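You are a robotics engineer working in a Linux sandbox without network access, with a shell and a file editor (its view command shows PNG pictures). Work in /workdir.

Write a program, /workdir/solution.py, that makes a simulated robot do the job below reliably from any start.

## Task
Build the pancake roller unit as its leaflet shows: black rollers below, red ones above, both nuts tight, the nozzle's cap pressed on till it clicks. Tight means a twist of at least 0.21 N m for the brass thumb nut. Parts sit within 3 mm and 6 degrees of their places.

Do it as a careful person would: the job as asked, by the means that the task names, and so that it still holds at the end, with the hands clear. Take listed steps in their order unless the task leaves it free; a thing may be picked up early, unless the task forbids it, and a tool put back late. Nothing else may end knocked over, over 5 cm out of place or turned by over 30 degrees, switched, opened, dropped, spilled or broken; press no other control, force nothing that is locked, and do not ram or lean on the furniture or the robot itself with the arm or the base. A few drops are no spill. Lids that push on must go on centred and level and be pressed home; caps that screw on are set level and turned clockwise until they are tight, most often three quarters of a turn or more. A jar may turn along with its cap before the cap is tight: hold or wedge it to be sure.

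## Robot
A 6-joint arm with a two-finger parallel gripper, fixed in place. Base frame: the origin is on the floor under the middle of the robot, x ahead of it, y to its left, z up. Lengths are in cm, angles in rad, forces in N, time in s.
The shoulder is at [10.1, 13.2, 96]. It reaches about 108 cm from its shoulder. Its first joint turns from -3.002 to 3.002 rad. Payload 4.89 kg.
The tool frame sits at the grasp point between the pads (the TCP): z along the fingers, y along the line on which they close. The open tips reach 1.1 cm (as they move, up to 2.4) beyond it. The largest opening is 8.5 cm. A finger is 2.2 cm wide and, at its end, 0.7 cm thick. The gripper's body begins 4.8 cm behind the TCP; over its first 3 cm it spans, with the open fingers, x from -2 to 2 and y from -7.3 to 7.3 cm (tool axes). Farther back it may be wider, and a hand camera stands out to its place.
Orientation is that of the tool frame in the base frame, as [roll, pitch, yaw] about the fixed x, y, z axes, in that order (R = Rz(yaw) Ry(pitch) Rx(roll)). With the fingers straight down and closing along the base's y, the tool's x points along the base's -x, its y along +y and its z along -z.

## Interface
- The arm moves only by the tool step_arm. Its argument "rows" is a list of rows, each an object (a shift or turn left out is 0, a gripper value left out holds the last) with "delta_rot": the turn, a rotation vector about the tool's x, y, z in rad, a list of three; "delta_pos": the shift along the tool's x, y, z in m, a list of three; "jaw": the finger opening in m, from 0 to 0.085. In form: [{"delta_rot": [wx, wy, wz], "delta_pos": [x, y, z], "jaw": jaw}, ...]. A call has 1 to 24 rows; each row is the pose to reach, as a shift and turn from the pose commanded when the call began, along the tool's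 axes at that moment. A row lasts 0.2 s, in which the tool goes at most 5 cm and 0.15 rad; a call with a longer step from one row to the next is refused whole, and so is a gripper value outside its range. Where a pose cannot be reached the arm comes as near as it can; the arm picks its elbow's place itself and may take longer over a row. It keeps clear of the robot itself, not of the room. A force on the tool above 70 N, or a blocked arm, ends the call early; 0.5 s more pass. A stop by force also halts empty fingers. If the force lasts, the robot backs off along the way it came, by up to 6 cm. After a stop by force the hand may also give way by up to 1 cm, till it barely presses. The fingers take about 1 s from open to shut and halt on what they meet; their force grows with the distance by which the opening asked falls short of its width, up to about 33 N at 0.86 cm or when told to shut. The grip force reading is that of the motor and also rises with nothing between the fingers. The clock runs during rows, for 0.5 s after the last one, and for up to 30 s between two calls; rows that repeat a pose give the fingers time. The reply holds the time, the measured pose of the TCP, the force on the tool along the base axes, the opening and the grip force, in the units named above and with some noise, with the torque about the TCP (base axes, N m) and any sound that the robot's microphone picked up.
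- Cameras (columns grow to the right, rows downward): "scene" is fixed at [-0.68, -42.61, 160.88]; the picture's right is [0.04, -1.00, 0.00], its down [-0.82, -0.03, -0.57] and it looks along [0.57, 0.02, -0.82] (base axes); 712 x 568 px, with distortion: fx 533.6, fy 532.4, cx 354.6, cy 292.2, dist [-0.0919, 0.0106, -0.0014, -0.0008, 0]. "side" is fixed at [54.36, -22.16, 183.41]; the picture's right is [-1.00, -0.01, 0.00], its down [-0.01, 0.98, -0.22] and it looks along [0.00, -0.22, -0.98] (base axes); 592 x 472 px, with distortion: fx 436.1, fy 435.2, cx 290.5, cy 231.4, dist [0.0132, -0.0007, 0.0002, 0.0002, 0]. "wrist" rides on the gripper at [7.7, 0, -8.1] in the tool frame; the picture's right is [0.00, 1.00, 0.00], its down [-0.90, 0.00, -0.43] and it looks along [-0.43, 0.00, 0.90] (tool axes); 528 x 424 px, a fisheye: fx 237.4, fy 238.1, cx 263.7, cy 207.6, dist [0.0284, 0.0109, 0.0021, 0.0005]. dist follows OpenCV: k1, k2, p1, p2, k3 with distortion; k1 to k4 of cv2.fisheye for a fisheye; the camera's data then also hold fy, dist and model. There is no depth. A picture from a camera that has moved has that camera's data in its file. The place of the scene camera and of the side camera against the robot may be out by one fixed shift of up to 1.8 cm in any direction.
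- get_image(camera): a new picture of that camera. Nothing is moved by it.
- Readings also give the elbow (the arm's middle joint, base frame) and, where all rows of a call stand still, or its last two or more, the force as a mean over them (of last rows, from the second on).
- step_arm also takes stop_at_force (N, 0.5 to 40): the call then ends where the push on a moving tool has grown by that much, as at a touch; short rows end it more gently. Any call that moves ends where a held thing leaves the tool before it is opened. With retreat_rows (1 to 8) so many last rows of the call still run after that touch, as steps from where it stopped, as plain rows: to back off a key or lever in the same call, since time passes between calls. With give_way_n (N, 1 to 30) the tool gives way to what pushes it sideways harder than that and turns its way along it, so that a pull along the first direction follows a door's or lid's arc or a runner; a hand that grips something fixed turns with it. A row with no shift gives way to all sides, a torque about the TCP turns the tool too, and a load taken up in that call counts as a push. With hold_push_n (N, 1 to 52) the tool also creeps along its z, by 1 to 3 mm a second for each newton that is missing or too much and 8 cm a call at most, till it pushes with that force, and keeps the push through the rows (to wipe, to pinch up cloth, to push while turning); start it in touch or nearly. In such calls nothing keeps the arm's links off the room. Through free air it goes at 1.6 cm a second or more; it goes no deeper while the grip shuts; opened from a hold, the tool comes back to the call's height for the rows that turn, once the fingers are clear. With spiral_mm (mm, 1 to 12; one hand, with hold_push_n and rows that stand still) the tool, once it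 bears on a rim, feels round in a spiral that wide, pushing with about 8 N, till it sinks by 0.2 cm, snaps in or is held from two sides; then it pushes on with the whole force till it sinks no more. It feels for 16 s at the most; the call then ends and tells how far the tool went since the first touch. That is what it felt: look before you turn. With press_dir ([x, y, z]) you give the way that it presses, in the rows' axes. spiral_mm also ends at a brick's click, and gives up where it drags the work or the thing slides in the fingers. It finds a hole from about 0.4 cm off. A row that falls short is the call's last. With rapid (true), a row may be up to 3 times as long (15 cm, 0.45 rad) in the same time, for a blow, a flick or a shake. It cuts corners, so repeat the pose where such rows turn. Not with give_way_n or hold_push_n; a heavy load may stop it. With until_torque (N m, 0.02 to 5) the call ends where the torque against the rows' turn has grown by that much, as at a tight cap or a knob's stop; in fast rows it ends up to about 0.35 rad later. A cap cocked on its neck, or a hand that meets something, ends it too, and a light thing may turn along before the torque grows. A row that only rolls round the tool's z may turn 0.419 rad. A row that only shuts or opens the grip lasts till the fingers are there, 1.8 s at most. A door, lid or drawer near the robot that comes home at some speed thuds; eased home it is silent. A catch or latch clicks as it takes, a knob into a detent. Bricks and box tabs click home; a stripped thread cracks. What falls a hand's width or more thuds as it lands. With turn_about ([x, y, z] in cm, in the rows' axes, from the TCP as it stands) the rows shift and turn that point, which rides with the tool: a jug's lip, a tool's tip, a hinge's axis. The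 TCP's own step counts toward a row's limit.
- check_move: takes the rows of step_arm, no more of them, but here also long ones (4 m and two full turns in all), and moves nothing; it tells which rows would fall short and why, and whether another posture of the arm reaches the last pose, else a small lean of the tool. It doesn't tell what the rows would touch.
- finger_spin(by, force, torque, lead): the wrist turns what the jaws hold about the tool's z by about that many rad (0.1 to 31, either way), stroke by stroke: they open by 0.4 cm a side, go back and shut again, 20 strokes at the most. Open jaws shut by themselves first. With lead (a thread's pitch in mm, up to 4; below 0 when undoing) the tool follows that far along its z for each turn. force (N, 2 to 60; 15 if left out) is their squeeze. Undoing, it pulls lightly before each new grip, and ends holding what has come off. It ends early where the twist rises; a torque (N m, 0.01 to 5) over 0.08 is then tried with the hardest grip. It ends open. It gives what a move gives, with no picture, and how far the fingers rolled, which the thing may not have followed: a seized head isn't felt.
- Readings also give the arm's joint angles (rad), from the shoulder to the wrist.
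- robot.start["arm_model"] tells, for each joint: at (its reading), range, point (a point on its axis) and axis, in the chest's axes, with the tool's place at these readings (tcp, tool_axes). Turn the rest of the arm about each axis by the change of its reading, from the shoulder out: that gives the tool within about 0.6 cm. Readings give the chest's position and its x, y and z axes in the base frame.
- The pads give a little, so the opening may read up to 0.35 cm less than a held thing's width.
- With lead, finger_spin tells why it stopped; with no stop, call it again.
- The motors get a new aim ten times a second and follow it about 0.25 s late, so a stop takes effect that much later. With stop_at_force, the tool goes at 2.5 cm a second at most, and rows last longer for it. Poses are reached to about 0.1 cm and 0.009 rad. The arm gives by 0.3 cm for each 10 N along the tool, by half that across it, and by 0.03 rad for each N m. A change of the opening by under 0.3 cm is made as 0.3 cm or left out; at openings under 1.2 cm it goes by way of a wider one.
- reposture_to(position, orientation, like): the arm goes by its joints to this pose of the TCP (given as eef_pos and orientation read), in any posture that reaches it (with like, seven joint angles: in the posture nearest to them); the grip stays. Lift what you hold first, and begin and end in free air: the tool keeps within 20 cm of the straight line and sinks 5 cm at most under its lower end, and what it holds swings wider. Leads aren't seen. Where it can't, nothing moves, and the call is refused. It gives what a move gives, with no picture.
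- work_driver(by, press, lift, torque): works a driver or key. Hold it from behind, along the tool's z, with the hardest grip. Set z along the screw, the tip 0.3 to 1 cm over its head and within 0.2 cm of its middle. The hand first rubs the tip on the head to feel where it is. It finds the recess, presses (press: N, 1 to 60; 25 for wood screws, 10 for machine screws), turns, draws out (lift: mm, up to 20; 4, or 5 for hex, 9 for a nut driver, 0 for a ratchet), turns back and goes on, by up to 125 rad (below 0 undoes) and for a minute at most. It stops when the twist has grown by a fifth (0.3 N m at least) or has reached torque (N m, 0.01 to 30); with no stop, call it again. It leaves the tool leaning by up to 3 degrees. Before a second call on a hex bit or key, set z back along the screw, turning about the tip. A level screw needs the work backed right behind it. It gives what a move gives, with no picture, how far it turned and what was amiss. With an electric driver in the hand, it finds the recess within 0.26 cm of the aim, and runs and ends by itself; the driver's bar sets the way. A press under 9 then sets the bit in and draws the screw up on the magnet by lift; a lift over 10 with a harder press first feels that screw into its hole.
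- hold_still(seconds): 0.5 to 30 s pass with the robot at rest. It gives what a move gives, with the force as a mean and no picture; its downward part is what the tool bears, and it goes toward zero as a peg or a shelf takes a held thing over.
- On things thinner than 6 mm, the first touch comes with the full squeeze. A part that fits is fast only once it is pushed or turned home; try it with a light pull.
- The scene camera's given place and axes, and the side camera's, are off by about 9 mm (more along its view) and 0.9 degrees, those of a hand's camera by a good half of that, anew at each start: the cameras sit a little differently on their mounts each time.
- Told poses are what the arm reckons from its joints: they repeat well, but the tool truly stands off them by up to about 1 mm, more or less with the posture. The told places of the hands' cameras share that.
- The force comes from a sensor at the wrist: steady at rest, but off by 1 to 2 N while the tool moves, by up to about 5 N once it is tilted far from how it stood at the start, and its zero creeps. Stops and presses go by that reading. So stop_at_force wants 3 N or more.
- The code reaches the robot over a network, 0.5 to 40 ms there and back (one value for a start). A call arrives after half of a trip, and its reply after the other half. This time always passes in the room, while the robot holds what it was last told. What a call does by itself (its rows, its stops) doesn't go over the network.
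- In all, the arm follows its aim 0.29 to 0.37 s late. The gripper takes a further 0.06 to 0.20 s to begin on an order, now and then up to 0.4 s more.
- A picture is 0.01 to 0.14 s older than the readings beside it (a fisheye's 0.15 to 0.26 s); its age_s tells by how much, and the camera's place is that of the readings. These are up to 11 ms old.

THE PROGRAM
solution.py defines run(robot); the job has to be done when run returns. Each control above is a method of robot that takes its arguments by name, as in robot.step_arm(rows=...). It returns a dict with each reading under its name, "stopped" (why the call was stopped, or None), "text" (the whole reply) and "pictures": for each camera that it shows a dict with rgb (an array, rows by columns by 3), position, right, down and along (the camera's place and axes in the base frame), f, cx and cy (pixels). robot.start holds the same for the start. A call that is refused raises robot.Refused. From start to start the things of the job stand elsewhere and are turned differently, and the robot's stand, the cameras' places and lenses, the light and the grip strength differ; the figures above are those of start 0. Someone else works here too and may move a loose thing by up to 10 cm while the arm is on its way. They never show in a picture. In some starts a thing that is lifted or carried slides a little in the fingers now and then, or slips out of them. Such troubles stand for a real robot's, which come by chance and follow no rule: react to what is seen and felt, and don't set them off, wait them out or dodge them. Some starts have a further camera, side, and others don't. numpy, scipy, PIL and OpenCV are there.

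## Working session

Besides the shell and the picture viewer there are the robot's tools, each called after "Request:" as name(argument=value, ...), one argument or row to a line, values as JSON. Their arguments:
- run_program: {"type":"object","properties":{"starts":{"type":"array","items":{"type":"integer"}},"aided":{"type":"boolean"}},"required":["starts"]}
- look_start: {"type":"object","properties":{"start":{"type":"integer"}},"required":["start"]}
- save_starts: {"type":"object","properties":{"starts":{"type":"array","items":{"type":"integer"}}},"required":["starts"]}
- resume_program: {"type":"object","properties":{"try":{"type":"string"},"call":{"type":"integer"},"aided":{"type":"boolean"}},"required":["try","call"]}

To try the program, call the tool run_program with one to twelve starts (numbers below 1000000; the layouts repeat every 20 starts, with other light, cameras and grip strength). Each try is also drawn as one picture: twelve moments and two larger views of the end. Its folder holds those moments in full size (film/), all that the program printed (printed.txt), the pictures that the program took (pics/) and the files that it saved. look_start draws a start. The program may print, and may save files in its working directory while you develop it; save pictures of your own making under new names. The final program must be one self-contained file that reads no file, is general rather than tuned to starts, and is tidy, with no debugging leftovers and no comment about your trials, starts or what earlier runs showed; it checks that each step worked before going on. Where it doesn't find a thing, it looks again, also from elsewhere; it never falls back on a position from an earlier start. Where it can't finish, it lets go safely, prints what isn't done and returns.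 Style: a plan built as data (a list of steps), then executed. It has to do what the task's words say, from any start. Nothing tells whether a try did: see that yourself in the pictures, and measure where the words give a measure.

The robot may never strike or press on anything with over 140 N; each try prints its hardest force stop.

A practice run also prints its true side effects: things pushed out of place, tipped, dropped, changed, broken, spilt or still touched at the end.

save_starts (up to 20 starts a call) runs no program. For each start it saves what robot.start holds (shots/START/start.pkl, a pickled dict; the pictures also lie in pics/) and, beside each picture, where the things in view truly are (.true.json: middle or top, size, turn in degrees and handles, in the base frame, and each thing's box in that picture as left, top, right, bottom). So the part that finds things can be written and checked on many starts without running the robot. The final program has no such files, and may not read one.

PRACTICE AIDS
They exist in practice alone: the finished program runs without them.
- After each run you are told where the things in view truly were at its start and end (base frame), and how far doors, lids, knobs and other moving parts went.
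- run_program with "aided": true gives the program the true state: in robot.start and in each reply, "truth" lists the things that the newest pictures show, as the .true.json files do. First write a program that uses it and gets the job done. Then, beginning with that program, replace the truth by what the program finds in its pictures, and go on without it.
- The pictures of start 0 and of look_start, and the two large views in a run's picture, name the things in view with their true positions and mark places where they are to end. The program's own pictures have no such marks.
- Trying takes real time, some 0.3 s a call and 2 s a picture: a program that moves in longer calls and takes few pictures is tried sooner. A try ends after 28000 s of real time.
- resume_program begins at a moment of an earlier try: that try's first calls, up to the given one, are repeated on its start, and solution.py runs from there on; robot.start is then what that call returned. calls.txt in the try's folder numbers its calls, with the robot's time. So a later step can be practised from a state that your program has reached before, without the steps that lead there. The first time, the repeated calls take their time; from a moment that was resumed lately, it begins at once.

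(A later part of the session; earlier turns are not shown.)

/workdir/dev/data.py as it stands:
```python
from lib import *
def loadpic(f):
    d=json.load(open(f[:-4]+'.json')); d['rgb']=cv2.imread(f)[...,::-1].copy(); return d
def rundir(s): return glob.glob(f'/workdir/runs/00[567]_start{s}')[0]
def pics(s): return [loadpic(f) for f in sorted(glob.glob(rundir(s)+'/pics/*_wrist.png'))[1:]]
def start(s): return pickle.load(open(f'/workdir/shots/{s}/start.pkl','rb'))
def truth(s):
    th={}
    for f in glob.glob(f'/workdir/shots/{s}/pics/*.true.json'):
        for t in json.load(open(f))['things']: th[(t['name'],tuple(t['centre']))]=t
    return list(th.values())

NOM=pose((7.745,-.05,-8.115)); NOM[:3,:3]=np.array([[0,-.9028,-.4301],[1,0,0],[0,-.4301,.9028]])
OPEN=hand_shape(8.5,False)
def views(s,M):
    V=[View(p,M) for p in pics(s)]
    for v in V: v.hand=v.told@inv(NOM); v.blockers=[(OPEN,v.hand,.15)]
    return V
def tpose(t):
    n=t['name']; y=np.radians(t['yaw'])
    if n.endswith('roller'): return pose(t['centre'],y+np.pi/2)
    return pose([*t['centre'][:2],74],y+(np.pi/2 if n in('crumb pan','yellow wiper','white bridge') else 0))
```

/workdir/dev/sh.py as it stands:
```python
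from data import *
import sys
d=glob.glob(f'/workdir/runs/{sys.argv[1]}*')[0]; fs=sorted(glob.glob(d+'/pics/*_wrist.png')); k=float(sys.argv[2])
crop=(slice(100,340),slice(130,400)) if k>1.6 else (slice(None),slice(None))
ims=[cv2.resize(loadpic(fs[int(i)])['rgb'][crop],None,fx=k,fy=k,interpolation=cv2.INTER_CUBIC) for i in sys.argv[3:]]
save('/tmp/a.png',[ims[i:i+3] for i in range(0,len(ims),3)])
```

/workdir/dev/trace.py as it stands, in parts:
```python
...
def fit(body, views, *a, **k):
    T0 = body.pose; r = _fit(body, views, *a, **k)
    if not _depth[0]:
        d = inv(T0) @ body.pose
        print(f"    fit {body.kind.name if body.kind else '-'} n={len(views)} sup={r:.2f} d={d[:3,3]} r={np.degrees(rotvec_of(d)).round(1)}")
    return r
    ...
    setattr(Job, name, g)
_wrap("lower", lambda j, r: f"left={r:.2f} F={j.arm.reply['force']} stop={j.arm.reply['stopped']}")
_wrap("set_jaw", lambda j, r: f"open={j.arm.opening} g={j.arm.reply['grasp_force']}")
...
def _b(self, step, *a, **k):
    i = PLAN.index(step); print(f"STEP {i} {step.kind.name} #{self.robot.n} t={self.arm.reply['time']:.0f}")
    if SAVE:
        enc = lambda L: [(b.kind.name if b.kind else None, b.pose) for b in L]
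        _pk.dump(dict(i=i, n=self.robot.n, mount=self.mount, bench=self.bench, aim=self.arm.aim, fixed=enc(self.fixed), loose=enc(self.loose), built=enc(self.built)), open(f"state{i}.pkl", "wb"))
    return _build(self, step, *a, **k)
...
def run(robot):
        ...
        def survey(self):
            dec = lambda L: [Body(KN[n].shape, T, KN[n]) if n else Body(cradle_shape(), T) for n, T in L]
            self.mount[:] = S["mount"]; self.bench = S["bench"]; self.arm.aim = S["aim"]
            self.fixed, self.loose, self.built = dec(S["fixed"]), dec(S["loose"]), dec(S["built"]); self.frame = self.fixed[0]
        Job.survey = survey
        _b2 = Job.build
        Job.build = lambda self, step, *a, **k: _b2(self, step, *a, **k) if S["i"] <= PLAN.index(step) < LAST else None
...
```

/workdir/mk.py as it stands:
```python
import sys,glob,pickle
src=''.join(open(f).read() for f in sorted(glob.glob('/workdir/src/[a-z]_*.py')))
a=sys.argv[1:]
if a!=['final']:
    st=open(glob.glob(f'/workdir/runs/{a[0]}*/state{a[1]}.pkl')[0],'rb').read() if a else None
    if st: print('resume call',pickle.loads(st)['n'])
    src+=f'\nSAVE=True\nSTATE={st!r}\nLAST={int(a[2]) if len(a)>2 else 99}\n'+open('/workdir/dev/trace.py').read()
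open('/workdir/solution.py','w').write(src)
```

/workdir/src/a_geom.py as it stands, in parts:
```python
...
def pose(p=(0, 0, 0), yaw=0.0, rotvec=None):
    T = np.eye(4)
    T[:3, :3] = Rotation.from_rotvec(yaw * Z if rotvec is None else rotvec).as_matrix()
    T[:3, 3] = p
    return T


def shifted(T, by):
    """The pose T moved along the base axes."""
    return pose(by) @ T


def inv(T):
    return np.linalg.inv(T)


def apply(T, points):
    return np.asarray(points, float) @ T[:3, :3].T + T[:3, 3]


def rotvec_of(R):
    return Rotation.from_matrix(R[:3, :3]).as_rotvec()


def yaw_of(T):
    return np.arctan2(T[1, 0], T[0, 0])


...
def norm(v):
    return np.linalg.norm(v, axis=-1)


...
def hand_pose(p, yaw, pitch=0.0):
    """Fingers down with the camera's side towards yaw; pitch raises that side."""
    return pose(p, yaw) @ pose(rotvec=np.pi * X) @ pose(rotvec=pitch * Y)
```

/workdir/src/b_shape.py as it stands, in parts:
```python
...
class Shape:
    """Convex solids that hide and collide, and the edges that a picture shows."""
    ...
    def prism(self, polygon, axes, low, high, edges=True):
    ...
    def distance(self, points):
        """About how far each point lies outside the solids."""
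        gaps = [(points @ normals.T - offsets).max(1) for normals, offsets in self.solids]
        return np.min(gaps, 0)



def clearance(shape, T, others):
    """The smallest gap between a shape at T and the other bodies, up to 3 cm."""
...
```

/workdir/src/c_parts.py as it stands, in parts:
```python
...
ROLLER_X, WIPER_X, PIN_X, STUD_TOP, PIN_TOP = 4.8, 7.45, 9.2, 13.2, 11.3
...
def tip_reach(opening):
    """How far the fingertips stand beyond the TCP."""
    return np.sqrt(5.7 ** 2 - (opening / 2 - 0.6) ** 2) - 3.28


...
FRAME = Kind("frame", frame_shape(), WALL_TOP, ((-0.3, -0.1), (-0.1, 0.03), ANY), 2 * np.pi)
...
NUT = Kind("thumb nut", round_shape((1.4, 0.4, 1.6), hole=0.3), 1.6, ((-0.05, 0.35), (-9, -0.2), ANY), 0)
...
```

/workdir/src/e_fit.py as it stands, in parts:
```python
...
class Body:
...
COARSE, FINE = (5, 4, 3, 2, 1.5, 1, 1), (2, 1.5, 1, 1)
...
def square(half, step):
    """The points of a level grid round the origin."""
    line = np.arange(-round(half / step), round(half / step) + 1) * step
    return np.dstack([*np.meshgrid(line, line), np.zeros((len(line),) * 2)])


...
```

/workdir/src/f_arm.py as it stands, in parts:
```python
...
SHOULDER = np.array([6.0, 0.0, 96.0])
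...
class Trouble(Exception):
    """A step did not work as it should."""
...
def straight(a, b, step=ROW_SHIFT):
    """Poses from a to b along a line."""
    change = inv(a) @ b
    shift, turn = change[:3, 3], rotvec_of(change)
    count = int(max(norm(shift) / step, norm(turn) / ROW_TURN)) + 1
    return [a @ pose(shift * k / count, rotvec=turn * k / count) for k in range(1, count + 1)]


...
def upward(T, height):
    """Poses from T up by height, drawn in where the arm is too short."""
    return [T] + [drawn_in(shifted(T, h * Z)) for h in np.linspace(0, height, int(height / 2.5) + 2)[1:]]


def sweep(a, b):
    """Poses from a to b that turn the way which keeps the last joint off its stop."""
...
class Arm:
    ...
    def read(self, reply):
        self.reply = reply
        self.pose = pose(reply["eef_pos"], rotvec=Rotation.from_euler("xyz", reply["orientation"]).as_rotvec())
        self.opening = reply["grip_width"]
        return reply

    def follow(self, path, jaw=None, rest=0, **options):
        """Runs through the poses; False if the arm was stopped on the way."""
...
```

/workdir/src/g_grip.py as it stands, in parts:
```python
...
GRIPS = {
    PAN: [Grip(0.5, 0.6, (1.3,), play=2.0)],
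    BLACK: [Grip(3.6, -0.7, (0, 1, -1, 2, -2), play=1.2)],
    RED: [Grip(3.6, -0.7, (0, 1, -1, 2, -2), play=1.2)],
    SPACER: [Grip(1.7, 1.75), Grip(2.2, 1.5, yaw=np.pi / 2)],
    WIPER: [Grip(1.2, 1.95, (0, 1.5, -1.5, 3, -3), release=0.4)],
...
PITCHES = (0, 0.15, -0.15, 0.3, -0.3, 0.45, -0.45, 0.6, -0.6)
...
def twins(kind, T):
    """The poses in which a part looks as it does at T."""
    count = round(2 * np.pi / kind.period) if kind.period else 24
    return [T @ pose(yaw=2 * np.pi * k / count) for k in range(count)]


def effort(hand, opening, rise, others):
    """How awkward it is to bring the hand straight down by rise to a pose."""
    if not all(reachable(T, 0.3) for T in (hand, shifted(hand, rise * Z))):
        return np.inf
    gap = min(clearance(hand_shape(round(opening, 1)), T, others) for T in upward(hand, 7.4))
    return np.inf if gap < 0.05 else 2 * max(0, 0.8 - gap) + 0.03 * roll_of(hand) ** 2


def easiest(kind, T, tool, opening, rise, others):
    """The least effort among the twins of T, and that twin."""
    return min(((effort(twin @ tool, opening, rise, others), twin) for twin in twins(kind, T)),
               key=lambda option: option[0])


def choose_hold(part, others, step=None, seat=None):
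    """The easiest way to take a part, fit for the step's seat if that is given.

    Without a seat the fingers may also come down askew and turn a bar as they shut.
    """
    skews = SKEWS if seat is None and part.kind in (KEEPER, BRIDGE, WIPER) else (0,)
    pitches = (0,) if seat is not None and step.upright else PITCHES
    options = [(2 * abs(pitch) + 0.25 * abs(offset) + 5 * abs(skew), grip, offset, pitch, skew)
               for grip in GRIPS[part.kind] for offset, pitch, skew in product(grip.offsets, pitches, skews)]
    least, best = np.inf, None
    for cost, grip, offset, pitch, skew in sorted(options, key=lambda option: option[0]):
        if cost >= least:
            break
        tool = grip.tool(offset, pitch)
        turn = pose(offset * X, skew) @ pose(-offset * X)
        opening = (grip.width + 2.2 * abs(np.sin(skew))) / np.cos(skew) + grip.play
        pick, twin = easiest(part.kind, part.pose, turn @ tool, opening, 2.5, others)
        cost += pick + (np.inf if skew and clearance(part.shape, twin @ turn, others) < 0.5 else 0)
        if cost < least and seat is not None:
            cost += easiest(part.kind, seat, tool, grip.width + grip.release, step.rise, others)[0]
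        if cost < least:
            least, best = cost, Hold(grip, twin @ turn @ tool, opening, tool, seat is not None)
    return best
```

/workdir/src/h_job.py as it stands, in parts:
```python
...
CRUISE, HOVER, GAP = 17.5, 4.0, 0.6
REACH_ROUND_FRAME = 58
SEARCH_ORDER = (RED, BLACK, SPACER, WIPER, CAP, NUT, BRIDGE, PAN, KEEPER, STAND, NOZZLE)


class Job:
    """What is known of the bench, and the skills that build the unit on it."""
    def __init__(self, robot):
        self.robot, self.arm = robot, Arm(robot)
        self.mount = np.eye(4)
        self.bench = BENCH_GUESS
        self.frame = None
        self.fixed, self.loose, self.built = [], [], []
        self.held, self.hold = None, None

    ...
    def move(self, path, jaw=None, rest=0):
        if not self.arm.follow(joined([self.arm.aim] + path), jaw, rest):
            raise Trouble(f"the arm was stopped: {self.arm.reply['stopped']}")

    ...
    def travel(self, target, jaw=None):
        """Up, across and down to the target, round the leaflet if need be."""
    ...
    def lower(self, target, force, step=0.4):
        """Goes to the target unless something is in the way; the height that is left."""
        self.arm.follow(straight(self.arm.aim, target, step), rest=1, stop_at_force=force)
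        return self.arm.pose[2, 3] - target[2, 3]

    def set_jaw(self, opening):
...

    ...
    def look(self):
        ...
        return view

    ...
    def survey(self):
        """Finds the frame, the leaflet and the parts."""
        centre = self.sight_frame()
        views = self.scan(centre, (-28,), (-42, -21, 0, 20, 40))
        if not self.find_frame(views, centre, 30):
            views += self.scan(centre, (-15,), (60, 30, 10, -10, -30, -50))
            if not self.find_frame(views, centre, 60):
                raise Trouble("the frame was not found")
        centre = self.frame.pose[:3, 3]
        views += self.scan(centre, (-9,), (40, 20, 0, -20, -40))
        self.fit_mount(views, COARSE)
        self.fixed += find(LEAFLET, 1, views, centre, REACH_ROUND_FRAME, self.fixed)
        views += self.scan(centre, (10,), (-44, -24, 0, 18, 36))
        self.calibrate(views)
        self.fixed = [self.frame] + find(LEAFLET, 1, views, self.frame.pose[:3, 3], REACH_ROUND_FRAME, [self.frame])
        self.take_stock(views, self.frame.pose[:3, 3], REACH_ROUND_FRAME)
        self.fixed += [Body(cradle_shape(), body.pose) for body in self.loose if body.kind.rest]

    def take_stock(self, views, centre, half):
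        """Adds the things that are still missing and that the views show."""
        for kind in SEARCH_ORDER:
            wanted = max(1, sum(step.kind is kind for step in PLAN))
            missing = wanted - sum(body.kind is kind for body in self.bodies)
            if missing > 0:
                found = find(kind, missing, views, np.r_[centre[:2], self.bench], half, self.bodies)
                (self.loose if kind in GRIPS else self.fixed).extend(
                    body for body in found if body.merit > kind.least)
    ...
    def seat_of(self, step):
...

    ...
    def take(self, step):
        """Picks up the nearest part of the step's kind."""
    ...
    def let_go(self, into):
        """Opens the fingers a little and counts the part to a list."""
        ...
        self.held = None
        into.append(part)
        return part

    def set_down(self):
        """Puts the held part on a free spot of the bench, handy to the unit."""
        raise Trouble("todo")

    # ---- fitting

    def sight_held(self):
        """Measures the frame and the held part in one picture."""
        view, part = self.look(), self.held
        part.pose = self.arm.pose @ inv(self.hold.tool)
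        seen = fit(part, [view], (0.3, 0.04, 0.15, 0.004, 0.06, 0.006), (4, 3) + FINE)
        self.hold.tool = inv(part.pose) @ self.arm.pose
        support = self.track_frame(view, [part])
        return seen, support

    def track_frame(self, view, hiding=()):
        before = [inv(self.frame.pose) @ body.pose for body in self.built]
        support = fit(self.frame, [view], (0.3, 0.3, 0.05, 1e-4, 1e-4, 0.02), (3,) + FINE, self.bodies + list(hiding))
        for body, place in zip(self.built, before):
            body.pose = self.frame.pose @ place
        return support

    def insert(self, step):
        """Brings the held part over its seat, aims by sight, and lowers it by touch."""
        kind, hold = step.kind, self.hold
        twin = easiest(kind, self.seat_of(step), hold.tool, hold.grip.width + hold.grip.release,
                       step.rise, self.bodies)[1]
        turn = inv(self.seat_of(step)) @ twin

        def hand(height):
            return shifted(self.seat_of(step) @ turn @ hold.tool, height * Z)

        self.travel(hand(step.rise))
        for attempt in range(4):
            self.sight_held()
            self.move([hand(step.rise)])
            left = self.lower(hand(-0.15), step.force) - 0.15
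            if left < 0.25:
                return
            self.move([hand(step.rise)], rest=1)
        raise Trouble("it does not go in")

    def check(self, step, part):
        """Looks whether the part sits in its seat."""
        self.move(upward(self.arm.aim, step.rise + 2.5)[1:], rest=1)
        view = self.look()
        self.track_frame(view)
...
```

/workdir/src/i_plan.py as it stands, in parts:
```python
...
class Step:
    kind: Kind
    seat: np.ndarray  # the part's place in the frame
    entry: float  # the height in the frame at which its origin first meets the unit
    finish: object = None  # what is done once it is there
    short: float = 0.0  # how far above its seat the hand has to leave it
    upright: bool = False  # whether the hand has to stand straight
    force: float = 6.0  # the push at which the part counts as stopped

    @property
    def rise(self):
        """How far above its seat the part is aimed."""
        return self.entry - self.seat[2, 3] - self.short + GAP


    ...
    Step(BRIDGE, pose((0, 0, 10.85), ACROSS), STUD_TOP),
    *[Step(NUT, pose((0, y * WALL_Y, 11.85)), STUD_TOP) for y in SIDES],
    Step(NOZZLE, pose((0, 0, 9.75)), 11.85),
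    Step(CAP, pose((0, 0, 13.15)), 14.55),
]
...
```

Request:
resume_program(
  try="runs/011_start0",
  call=226,
)

```text
start 0: the program ran to its end; ended at 747 s after 57 calls; force stops 0; side effects: none; picture: runs/012_start0/film.png
truly, at the start (base frame, cm): roller frame middle [64.7, -44.9, 80.6], turned -135.0 degrees; crumb pan middle [77.5, -13.5, 74.9], turned -112.0 degrees; black roller middle [93.3, -23.3, 76.5], turned -135.0 degrees; black roller middle [84.6, -32.1, 76.5], turned -135.0 degrees; red roller middle [80.2, -36.5, 76.5], turned -135.0 degrees; red roller middle [89.0, -27.7, 76.5], turned -135.0 degrees; blue spacer middle [58.9, -32.2, 75.6], turned -80.0 degrees; blue spacer middle [59.7, -62.3, 75.6], turned -27.0 degrees; blue spacer middle [28.0, -62.9, 75.6], turned 134.0 degrees; blue spacer middle [50.3, -53.0, 75.6], turned 96.0 degrees; yellow wiper middle [35.8, -56.4, 75.3], turned 100.0 degrees; keeper bar middle [76.1, -55.9, 74.5], turned -130.0 degrees; keeper bar middle [61.8, -78.9, 74.5], turned -41.0 degrees; white bridge middle [40.2, -71.6, 74.5], turned 66.0 degrees; batter nozzle middle [44.8, -63.2, 76.4], turned 53.0 degrees; brass thumb nut middle [61.5, -24.4, 74.8], turned 32.0 degrees
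truly, at the end (base frame, cm): roller frame middle [64.7, -44.9, 80.6], turned -135.0 degrees; crumb pan middle [64.8, -44.9, 75.9], turned -135.0 degrees; black roller middle [61.5, -48.3, 79.0], turned -135.0 degrees; black roller middle [68.1, -41.6, 79.0], turned -135.0 degrees; red roller middle [68.1, -41.4, 83.2], turned -135.0 degrees; red roller middle [61.2, -48.3, 83.2], turned -135.0 degrees; blue spacer middle [63.7, -37.2, 81.1], turned 45.0 degrees; blue spacer middle [57.0, -43.9, 81.1], turned 45.0 degrees; yellow wiper middle [59.6, -50.3, 82.3], turned 45.0 degrees; keeper bar middle [60.3, -40.5, 84.3], turned -135.0 degrees; keeper bar middle [69.2, -49.3, 84.4], turned -135.0 degrees; white bridge middle [64.7, -44.9, 85.4], turned 45.0 degrees; batter nozzle middle [64.8, -45.0, 86.1], turned 83.0 degrees; brass thumb nut middle [60.3, -40.5, 87.0], turned 52.0 degrees; brass thumb nut middle [69.1, -49.3, 87.0], turned -124.0 degrees; green nozzle cap middle [64.8, -45.0, 88.1], turned -74.0 degrees
[-0.6, -1.0, -0.3] stop=stopped in row 11: the force on the tool changed by as much as was asked; the commanded pose now lies on the row's line, as far along as the tool got
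   ! finger_spin the grip shut on nothing
left 1.514168544247653 {'stopped': 'the grip shut on nothing', 'mean force': [-0.09, -0.72, 0.46], 'torque': [0.08, -0.1, 0.03], 'fingers rolled': 16.93, 'strokes': 7}
  set_jaw t=682 #251 open=3.59 g=0.1
    fit frame n=1 sup=0.78 d=[-0.03  0.02 -0.01] r=[-0.   0.   0.1]
    fit thumb nut n=1 sup=0.78 d=[-0.19 -0.01  0.05] r=[ 0.  -0.3  0. ]
STEP 15 nozzle #253 t=683
  plan_hold t=683 #253 pitch=0.00 off=0.0 open=3.9 seat=True
    fit nozzle n=1 sup=0.57 d=[ 0.04 -0.01  0.  ] r=[-0. -0. -0.]
  lower t=699 #257 left=0.02 F=[-0.6, -0.2, -0.3] stop=None
  set_jaw t=702 #258 open=2.97 g=27.7
    fit nozzle n=1 sup=0.68 d=[ 0.02 -0.02 -0.03] r=[ 0.1  1.5 -0. ]
    fit frame n=1 sup=0.66 d=[ 0.07  0.02 -0.01] r=[-0.  -0.   0.2]
  lower t=710 #262 left=0.14 F=[-0.8, -0.4, 2.4] stop=None
  set_jaw t=712 #263 open=3.75 g=0.1
    fit frame n=1 sup=0.69 d=[-0.01  0.03 -0.01] r=[-0.   0.  -0.1]
    fit nozzle n=1 sup=0.66 d=[ 0.01  0.04 -0.01] r=[0.1 0.3 0. ]
STEP 16 cap #265 t=714
  plan_hold t=714 #265 pitch=-0.15 off=0.4 open=3.7 seat=True
    fit cap n=1 sup=0.72 d=[-0.06  0.06 -0.  ] r=[-0. -0. -0.]
  lower t=724 #269 left=-0.04 F=[-0.3, -0.8, -0.4] stop=None
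  set_jaw t=726 #270 open=2.35 g=19.0
    fit cap n=1 sup=0.69 d=[-0.07  0.    0.01] r=[ 0.   1.5 -0. ]
    fit frame n=1 sup=0.80 d=[-0.01 -0.04  0.01] r=[-0.   0.  -0.1]
  lower t=735 #274 left=0.14 F=[-0.3, -0.8, 1.9] stop=None
0.1 [-0.5, -1.1, 9.4] 2.35 {'stopped': None, 'mean force': [-0.66, -1.07, 8.73], 'torque': [0.0, -0.06, 0.03], "joints allow a turn about the tool's z of": [2.793, -3.142]}
-0.02 [-2.7, 0.9, 13.5] 2.35 {'stopped': None, 'mean force': [-2.69, 0.89, 13.7], 'torque': [0.03, -0.06, 0.03], "joints allow a turn about the tool's z of": [2.793, -3.142], 'heard': 'snap'}
-0.12 [-2.3, 1.4, 17.5] 2.32 {'stopped': None, 'mean force': [-2.44, 1.34, 17.46], 'torque': [0.03, -0.03, 0.04], "joints allow a turn about the tool's z of": [2.793, -3.142]}
-0.4 [-2.2, -0.8, 18.9] 2.32 {'stopped': None, 'mean force': [-2.15, -0.6, 18.86], 'torque': [0.0, -0.01, 0.04], "joints allow a turn about the tool's z of": [2.793, -3.142]}
  set_jaw t=746 #281 open=3.16 g=0.1
    fit frame n=1 sup=0.79 d=[0.02 0.   0.01] r=[ 0.  0. -0.]
    fit cap n=1 sup=0.75 d=[ 0.01 -0.    0.04] r=[-0.   0.1 -0. ]
```

```bash
cd /workdir; head -22 runs/012_start0/printed.txt | cut -c1-260; cat runs/012_start0/calls.txt | sed -n '234,254p' | tr '\n' ';'; cd dev; python3 sh.py 012 2 -12 -9 -8 -6 -3 -1
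```

```text
STEP 13 thumb nut #226 t=480
  plan_hold t=480 #226 pitch=0.00 off=0.0 open=4.2 seat=True
    fit thumb nut n=1 sup=0.72 d=[ 0.   -0.04 -0.  ] r=[ 0.  0. -0.]
  lower t=493 #230 left=-0.05 F=[-0.8, -0.6, 0.2] stop=None
  set_jaw t=496 #231 open=2.81 g=32.4
    fit thumb nut n=1 sup=0.49 d=[ 0.01 -0.03 -0.05] r=[ 0.  -1.4  0. ]
    fit frame n=1 sup=0.82 d=[-0.07 -0.02 -0.01] r=[ 0.   0.  -0.1]
  lower t=504 #235 left=0.62 F=[-0.5, -0.5, 0.4] stop=stopped in row 11: the force on the tool changed by as much as was asked; the commanded pose now lies on the row's line, as far along as the tool got
   ! finger_spin None
left 0.2973021896870023 {'stopped': None, 'mean force': [-0.52, -0.51, 0.14], 'torque': [0.08, -0.09, 0.0], 'fingers rolled': 18.326, 'strokes': 7}
  set_jaw t=571 #237 open=3.59 g=0.0
    fit frame n=1 sup=0.71 d=[ 0.03  0.03 -0.  ] r=[ 0.  -0.  -0.1]
    fit thumb nut n=1 sup=0.90 d=[-0.22  0.04  0.02] r=[-0.2  0.  -0. ]
STEP 14 thumb nut #239 t=572
  plan_hold t=572 #239 pitch=-0.15 off=0.4 open=4.2 seat=True
    fit thumb nut n=1 sup=0.67 d=[ 0. -0. -0.] r=[ 0.  0. -0.]
  lower t=592 #244 left=0.06 F=[-0.6, -0.8, -0.3] stop=None
  set_jaw t=594 #245 open=2.73 g=25.8
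    fit thumb nut n=1 sup=0.67 d=[-0.02 -0.01  0.  ] r=[ 0.  -0.4 -0. ]
    fit frame n=1 sup=0.77 d=[-0.01 -0.05 -0.01] r=[-0.  0.  0.]
  lower t=603 #249 left=0.68 F=[-0.6, -1.0, -0.3] stop=stopped in row 11: the force on the tool changed by as much as was asked; the commanded pose now lies on the row's line, as far along as the tool got
   ! finger_spin the grip shut on nothing
234 501.2 s step_arm;235 503.9 s step_arm;236 569.0 s finger_spin;237 571.0 s step_arm;238 572.2 s step_arm;239 572.3 s get_image;240 585.7 s step_arm;241 588.8 s step_arm;242 588.8 s get_image;243 589.9 s step_arm;244 591.9 s step_arm;245 594.2 s step_arm;246 599.2 s step_arm;247 599.2 s get_image;248 600.1 s step_arm;249 602.9 s step_arm;250 679.5 s finger_spin;251 682.2 s step_arm;252 683.4 s step_arm;253 683.4 s get_image;254 696.1 s step_arm;
```

View /tmp/a.png

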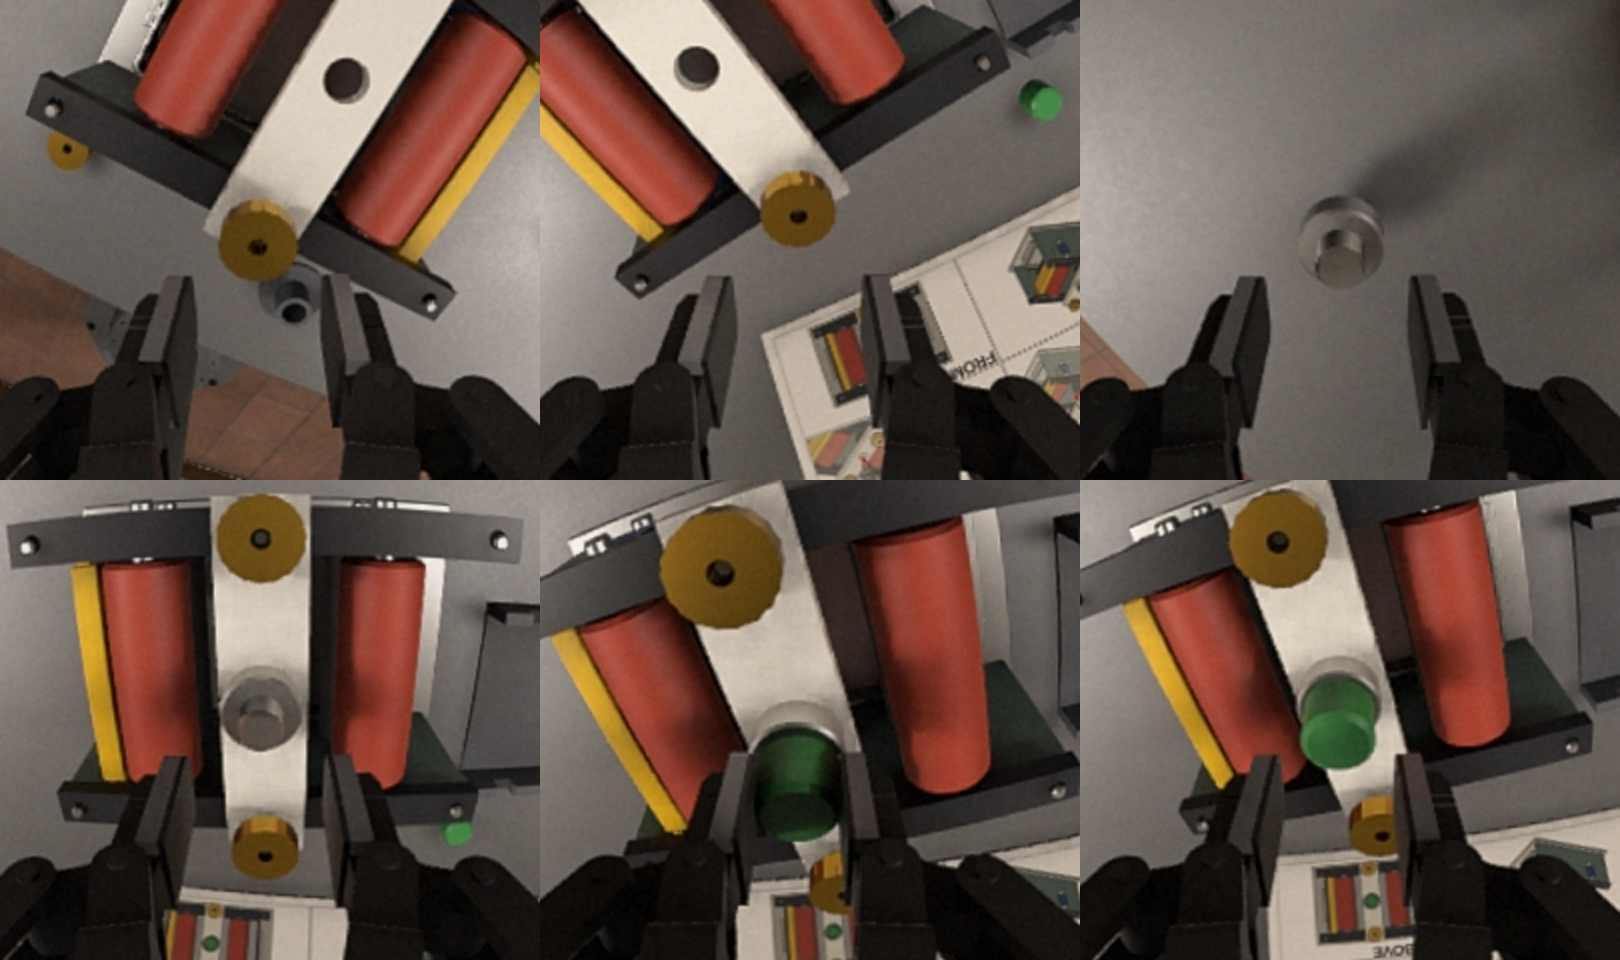

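```bash
cd /workdir; python3 - <<'E'
s=open('src/h_job.py').read()
a=s.index("    def set_down(self):"); b=s.index("    # ---- fitting")
s=s[:a]+'''    def free_spots(self, part):
        """Places where the part can be put down for a new grip, handiest first."""
        if part.kind.rest:
            return [body.pose for body in self.fixed if body.kind is None
                    and clearance(part.shape, body.pose, self.loose) > 0]
        points = (np.r_[self.frame.pose[:2, 3], self.bench] + square(42, 3.0)).reshape(-1, 3)
        spots = [pose(p, yaw) for p in points for yaw in np.arange(4) * np.pi / 4]
        spots = [T for T in spots if self.worktop.distance(apply(T, part.shape.hull)).max() < -1]
        return sorted(spots, key=lambda T: abs(norm((T[:3, 3] - SHOULDER)[:2]) - 65)
                      - 9 * clearance(part.shape, T, self.bodies))

    def set_down(self, step):
        """Puts the held part where a grip that suits its seat can be taken."""
        part, hold = self.held, self.hold
        for spot in self.free_spots(part):
            cost, twin = easiest(part.kind, spot, hold.tool, hold.opening, 2.5, self.bodies)
            if cost < np.inf and choose_hold(Body(part.shape, twin, part.kind), self.bodies, step, self.seat_of(step)):
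                break
        else:
            raise Trouble("there is no free place to put it down")
        self.travel(shifted(twin @ hold.tool, 2.5 * Z))
        self.sight_held()
        self.move([shifted(twin @ hold.tool, 2.0 * Z)])
        self.lower(shifted(twin @ hold.tool, -0.3 * Z), 3.5, 0.15)
        self.let_go(self.loose)
        part.pose = twin
        self.set_jaw(hold.opening)

'''+s[b:]
a=s.index("    def sight_held"); 
s=s[:a]+'''    def sight_held(self):
        """Measures the held part, and the frame if it is near, in one picture."""
        view, part = self.look(), self.held
        part.pose = self.arm.pose @ inv(self.hold.tool)
        seen = fit(part, [view], (0.3, 0.04, 0.15, 0.004, 0.06, 0.006), (4, 3) + FINE)
        self.hold.tool = inv(part.pose) @ self.arm.pose
        self.track_frame(view, [part])

    def track_frame(self, view, hiding=()):
        frame = Body(FRAME.shape, self.frame.pose, FRAME)
        others = self.others(self.frame) + list(hiding)
        if fit(frame, [view], (0.3, 0.3, 0.05, 1e-4, 1e-4, 0.02), (3,) + FINE, others) > 0.4:
            change = frame.pose @ inv(self.frame.pose)
            for body in [self.frame] + self.built:
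                body.pose = change @ body.pose

    def insert(self, step):
        """Brings the held part over its seat, aims by sight, and lowers it by touch."""
        kind, hold = step.kind, self.hold
        twin = easiest(kind, self.seat_of(step), hold.tool, hold.grip.width + hold.grip.release,
                       step.rise, self.bodies)[1]
        turn = inv(self.seat_of(step)) @ twin

        def hand(height):
            return shifted(self.seat_of(step) @ turn @ hold.tool, height * Z)

        self.travel(hand(step.rise))
        for attempt in range(4):
            self.sight_held()
            self.move([hand(step.rise)])
            left = self.lower(hand(-0.1), step.force, 0.3) - 0.1
            if left < 0.25 + step.proud:
                return
            self.move([hand(step.rise)], rest=1)
        raise Trouble("it does not go in")

    def inspect(self, step, part):
        """Looks at a part that was left in the unit; how it lies in its seat."""
        self.move(upward(self.arm.aim, min(step.rise, 4) + 2.5)[1:], rest=1)
        view = self.look()
        self.track_frame(view)
        seat = min(twins(part.kind, self.frame.pose @ step.seat),
                   key=lambda T: norm(rotvec_of(inv(T) @ part.pose)))
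        part.pose = seat
        support = fit(part, [view], (0.2, 0.2, 0.2, 0.02, 0.02, 0.02), (3,) + FINE, self.bodies)
        return support, inv(seat) @ part.pose

    def upright_over(self, point, opening):
        """Brings the hand, fingers down, to 2.5 cm over where its tips are at the point."""
        hands = [hand_pose(point + tip_reach(opening) * Z, yaw) for yaw in np.arange(24) * np.pi / 12]
        hand = min(hands, key=lambda T: effort(T, opening, 2.5, self.fixed) + norm(rotvec_of(inv(T) @ self.arm.aim)) / 20)
        self.move(upward(self.arm.aim, max(0.0, point[2] + 5 - self.arm.aim[2, 3])))
        self.move(sweep(self.arm.aim, shifted(hand, 2.5 * Z)), opening, rest=1)
        return hand

    def tighten(self, step, nut):
        """Spins a nut down its stud until the twist is reached."""
        grip = GRIPS[NUT][0]
        hand = self.upright_over(nut.pose[:3, 3] + grip.tips * Z, grip.width + 1.2)
        self.track_frame(self.look())
        hand[:2, 3] = (self.frame.pose @ step.seat)[:2, 3]
        self.move([shifted(hand, 2 * Z)])
        for call in range(8):
            self.lower(hand, 6)
            reply = self.arm.read(self.robot.finger_spin(by=31, force=15, torque=NUT_TWIST, lead=NUT_PITCH))
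            print({k: v for k, v in reply.items() if k not in ("text", "pictures", "joint angles", "elbow", "chest position", "chest axes")})
            self.arm.aim = self.arm.pose
            if reply["stopped"]:
                return
            hand = hand_pose(np.r_[hand[:2, 3], self.arm.pose[2, 3]], yaw_of(self.arm.pose))
        raise Trouble("the nut does not come tight")

    def snap_on(self, step, cap):
        """Presses the cap with the shut fingertips, harder and harder, until it clicks."""
        hand = self.upright_over(cap.pose[:3, 3] + 1.9 * Z, 0)
        self.lower(shifted(hand, -0.5 * Z), 4, 0.15)
        for push in range(12):
            self.arm.follow(straight(self.arm.aim, shifted(self.arm.aim, -0.2 * Z), 0.1), rest=1)
            print(self.arm.pose[2, 3] - hand[2, 3], self.arm.reply["force"], self.arm.reply.get("heard"))
            if self.arm.reply.get("heard"):
                return
            if self.arm.reply["force"][2] > 52:
                break
        raise Trouble("the cap does not click")

    def build(self, step):
        for attempt in range(6):
            try:
                self.take(step)
                if self.hold.fits_seat:
                    break
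                self.set_down(step)
            except Trouble as trouble:
                print(trouble)
                if self.held:
                    raise
        self.insert(step)
        part = self.let_go(self.built)
        if step.finish:
            step.finish(self, step, part)
        self.inspect(step, part)
'''
s=s.replace("REACH_ROUND_FRAME = 58\n","REACH_ROUND_FRAME = 58\nNUT_TWIST, NUT_PITCH = 0.3, 1.0\n")
s=s.replace("        self.frame = None\n","        self.frame, self.worktop = None, None\n")
s=s.replace('''if body.kind.rest]

''','''if body.kind.rest]
        self.mark_worktop()

    def mark_worktop(self):
        """The stretch of bench that the things stand on."""
        feet = np.vstack([apply(body.pose, body.shape.hull) for body in self.loose + [self.frame]])
        outline = cv2.convexHull(np.float32(feet[:, :2]))[:, 0]
        self.worktop = Shape().prism(outline, (X, Y, Z), self.bench - 20, self.bench + 20, False)

''')
open('src/h_job.py','w').write(s)
s=open('src/g_grip.py').read()
s=s.replace("    pitches = (0,) if seat is not None and step.upright else PITCHES\n","").replace("grip.offsets, pitches, skews","grip.offsets, PITCHES, skews")
open('src/g_grip.py','w').write(s)
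s=open('src/i_plan.py').read()
s=s.replace("    upright: bool = False  # whether the hand has to stand straight\n","    proud: float = 0.0  # how far above its seat it may stop before it is finished\n")
s=s.replace("11.85)), STUD_TOP) for","11.85)), STUD_TOP, Job.tighten, proud=0.7) for").replace("13.15)), 14.55)","13.15)), 14.55, Job.snap_on, proud=0.3)").replace("force: float = 6.0","force: float = 5.0")
open('src/i_plan.py','w').write(s)
s=open('dev/trace.py').read()
s=s.replace("aim=self.arm.aim,","aim=self.arm.aim, top=self.worktop.hull,").replace("; self.frame = self.fixed[0]","; self.frame = self.fixed[0]\n            if 'top' in S: self.worktop = Shape().prism(cv2.convexHull(np.float32(S['top'][:, :2]))[:, 0], (X, Y, Z), 50, 99, False)\n            else: self.mark_worktop()")
s=s.replace("stop={j.arm.reply['stopped']}","stop={bool(j.arm.reply['stopped'])}")
open('dev/trace.py','w').write(s)
E
python3 mk.py 011 13
```

```text
resume call 226
```

Request:
resume_program(
  try="runs/011_start0",
  call=226,
)

```text
start 0: the program ran to its end; ended at 945 s after 75 calls; force stops 0; side effects: none; picture: runs/013_start0/film.png
truly, at the start (base frame, cm): roller frame middle [64.7, -44.9, 80.6], turned -135.0 degrees; crumb pan middle [77.5, -13.5, 74.9], turned -112.0 degrees; black roller middle [93.3, -23.3, 76.5], turned -135.0 degrees; black roller middle [84.6, -32.1, 76.5], turned -135.0 degrees; red roller middle [80.2, -36.5, 76.5], turned -135.0 degrees; red roller middle [89.0, -27.7, 76.5], turned -135.0 degrees; blue spacer middle [58.9, -32.2, 75.6], turned -80.0 degrees; blue spacer middle [59.7, -62.3, 75.6], turned -27.0 degrees; blue spacer middle [28.0, -62.9, 75.6], turned 134.0 degrees; blue spacer middle [50.3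, -53.0, 75.6], turned 96.0 degrees; yellow wiper middle [35.8, -56.4, 75.3], turned 100.0 degrees; keeper bar middle [76.1, -55.9, 74.5], turned -130.0 degrees; keeper bar middle [61.8, -78.9, 74.5], turned -41.0 degrees; white bridge middle [40.2, -71.6, 74.5], turned 66.0 degrees; batter nozzle middle [44.8, -63.2, 76.4], turned 53.0 degrees; brass thumb nut middle [61.5, -24.4, 74.8], turned 32.0 degrees
truly, at the end (base frame, cm): roller frame middle [64.7, -44.9, 80.6], turned -135.0 degrees; crumb pan middle [64.7, -44.9, 75.9], turned -135.0 degrees; black roller middle [61.4, -48.3, 79.0], turned -135.0 degrees; black roller middle [68.1, -41.6, 79.0], turned -135.0 degrees; red roller middle [68.2, -41.5, 83.2], turned -135.0 degrees; red roller middle [61.4, -48.4, 83.2], turned -135.0 degrees; blue spacer middle [63.7, -37.1, 81.1], turned 45.0 degrees; blue spacer middle [56.9, -43.9, 81.1], turned 45.0 degrees; yellow wiper middle [59.4, -50.1, 82.3], turned 45.0 degrees; keeper bar middle [60.4, -40.5, 84.3], turned -135.0 degrees; keeper bar middle [69.2, -49.3, 84.3], turned -135.0 degrees; white bridge middle [64.8, -44.9, 85.3], turned 45.0 degrees; batter nozzle middle [64.7, -44.9, 86.0], turned 82.0 degrees; brass thumb nut middle [60.3, -40.5, 86.6], turned -2.0 degrees; brass thumb nut middle [69.1, -49.3, 86.6], turned 132.0 degrees; green nozzle cap middle [64.7, -44.9, 88.1], turned -72.0 degrees
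12, 0.0], 'grip_width': 4.13, 'grasp_force': 0.0, 'fingers rolled': 18.326, 'strokes': 7}
  lower t=776 #265 left=0.00 F=[-1.1, -0.4, -0.6] stop=False
   ! finger_spin None
{'stopped': None, 'time': 838.8, 'eef_pos': [69.1, -49.3, 88.79], 'orientation': [-3.13, -0.003, -0.255], 'force': [-0.8, -0.4, -0.1], 'mean force': [-0.81, -0.49, -0.62], 'torque': [0.04, -0.11, 0.0], 'grip_width': 4.13, 'grasp_force': 0.1, 'fingers rolled': 15.708, 'strokes': 6}
  lower t=840 #267 left=0.00 F=[-1.0, -0.5, -0.5] stop=False
   ! finger_spin the twist at the wrist rose to the torque asked for
{'stopped': 'the twist at the wrist rose to the torque asked for', 'time': 875.0, 'eef_pos': [69.13, -49.3, 88.75], 'orientation': [-3.14, 0.002, 2.016], 'force': [-0.9, -0.8, -0.5], 'mean force': [-0.96, -0.97, -0.43], 'torque': [0.1, -0.13, 0.01], 'grip_width': 4.13, 'grasp_force': 0.0, 'fingers rolled': 3.526, 'strokes': 4}
    fit frame n=1 sup=0.78 d=[ 0.01 -0.   -0.01] r=[-0.  0. -0.]
    fit thumb nut n=1 sup=0.77 d=[-0.09  0.03 -0.11] r=[-0.  -0.3 -0. ]
STEP 15 nozzle #270 t=876
  plan_hold t=876 #270 pitch=0.00 off=0.0 open=3.9 seat=True
    fit nozzle n=1 sup=0.57 d=[ 0.08  0.01 -0.  ] r=[-0.  0. -0.]
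  lower t=892 #274 left=0.08 F=[-1.3, -0.8, -0.4] stop=False
  set_jaw t=894 #275 open=2.97 g=26.7
    fit nozzle n=1 sup=0.61 d=[ 0.01 -0.03  0.02] r=[ 0.1  0.1 -0. ]
    fit frame n=1 sup=0.74 d=[0.01 0.04 0.01] r=[-0.  0.  0.]
  lower t=904 #279 left=0.11 F=[-1.3, -0.8, 1.9] stop=False
  set_jaw t=906 #280 open=3.75 g=0.0
    fit frame n=1 sup=0.70 d=[-0.04  0.01 -0.01] r=[-0.  0. -0.]
    fit nozzle n=1 sup=0.79 d=[-0.06 -0.04 -0.01] r=[0.  0.2 0. ]
STEP 16 cap #282 t=907
  plan_hold t=907 #282 pitch=-0.15 off=0.4 open=3.7 seat=True
    fit cap n=1 sup=0.78 d=[-0.03  0.08  0.  ] r=[-0. -0. -0.]
  lower t=917 #286 left=-0.01 F=[-0.8, -1.3, -0.8] stop=False
  set_jaw t=919 #287 open=2.35 g=19.1
    fit cap n=1 sup=0.69 d=[-0.1  -0.01 -0.03] r=[ 0.  1. -0.]
    fit frame n=1 sup=0.87 d=[ 0.01 -0.05 -0.  ] r=[ 0.   0.  -0.1]
  lower t=928 #291 left=0.22 F=[-0.7, -1.1, 0.4] stop=True
  set_jaw t=930 #292 open=3.21 g=0.1
  lower t=938 #295 left=0.61 F=[-0.5, -1.1, 0.2] stop=True
0.09419293303486143 [-0.7, -0.8, 3.5] None
0.08419293303485631 [-0.8, -0.6, 7.3] None
0.0741929330348654 [-1.2, 0.0, 11.3] None
-0.005807066965147101 [-1.9, 0.5, 13.3] snap
    fit frame n=1 sup=0.83 d=[-0.08  0.02 -0.02] r=[-0.   0.  -0.3]
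    fit cap n=1 sup=0.78 d=[0.1  0.04 0.06] r=[ 0.   0.2 -0. ]
```

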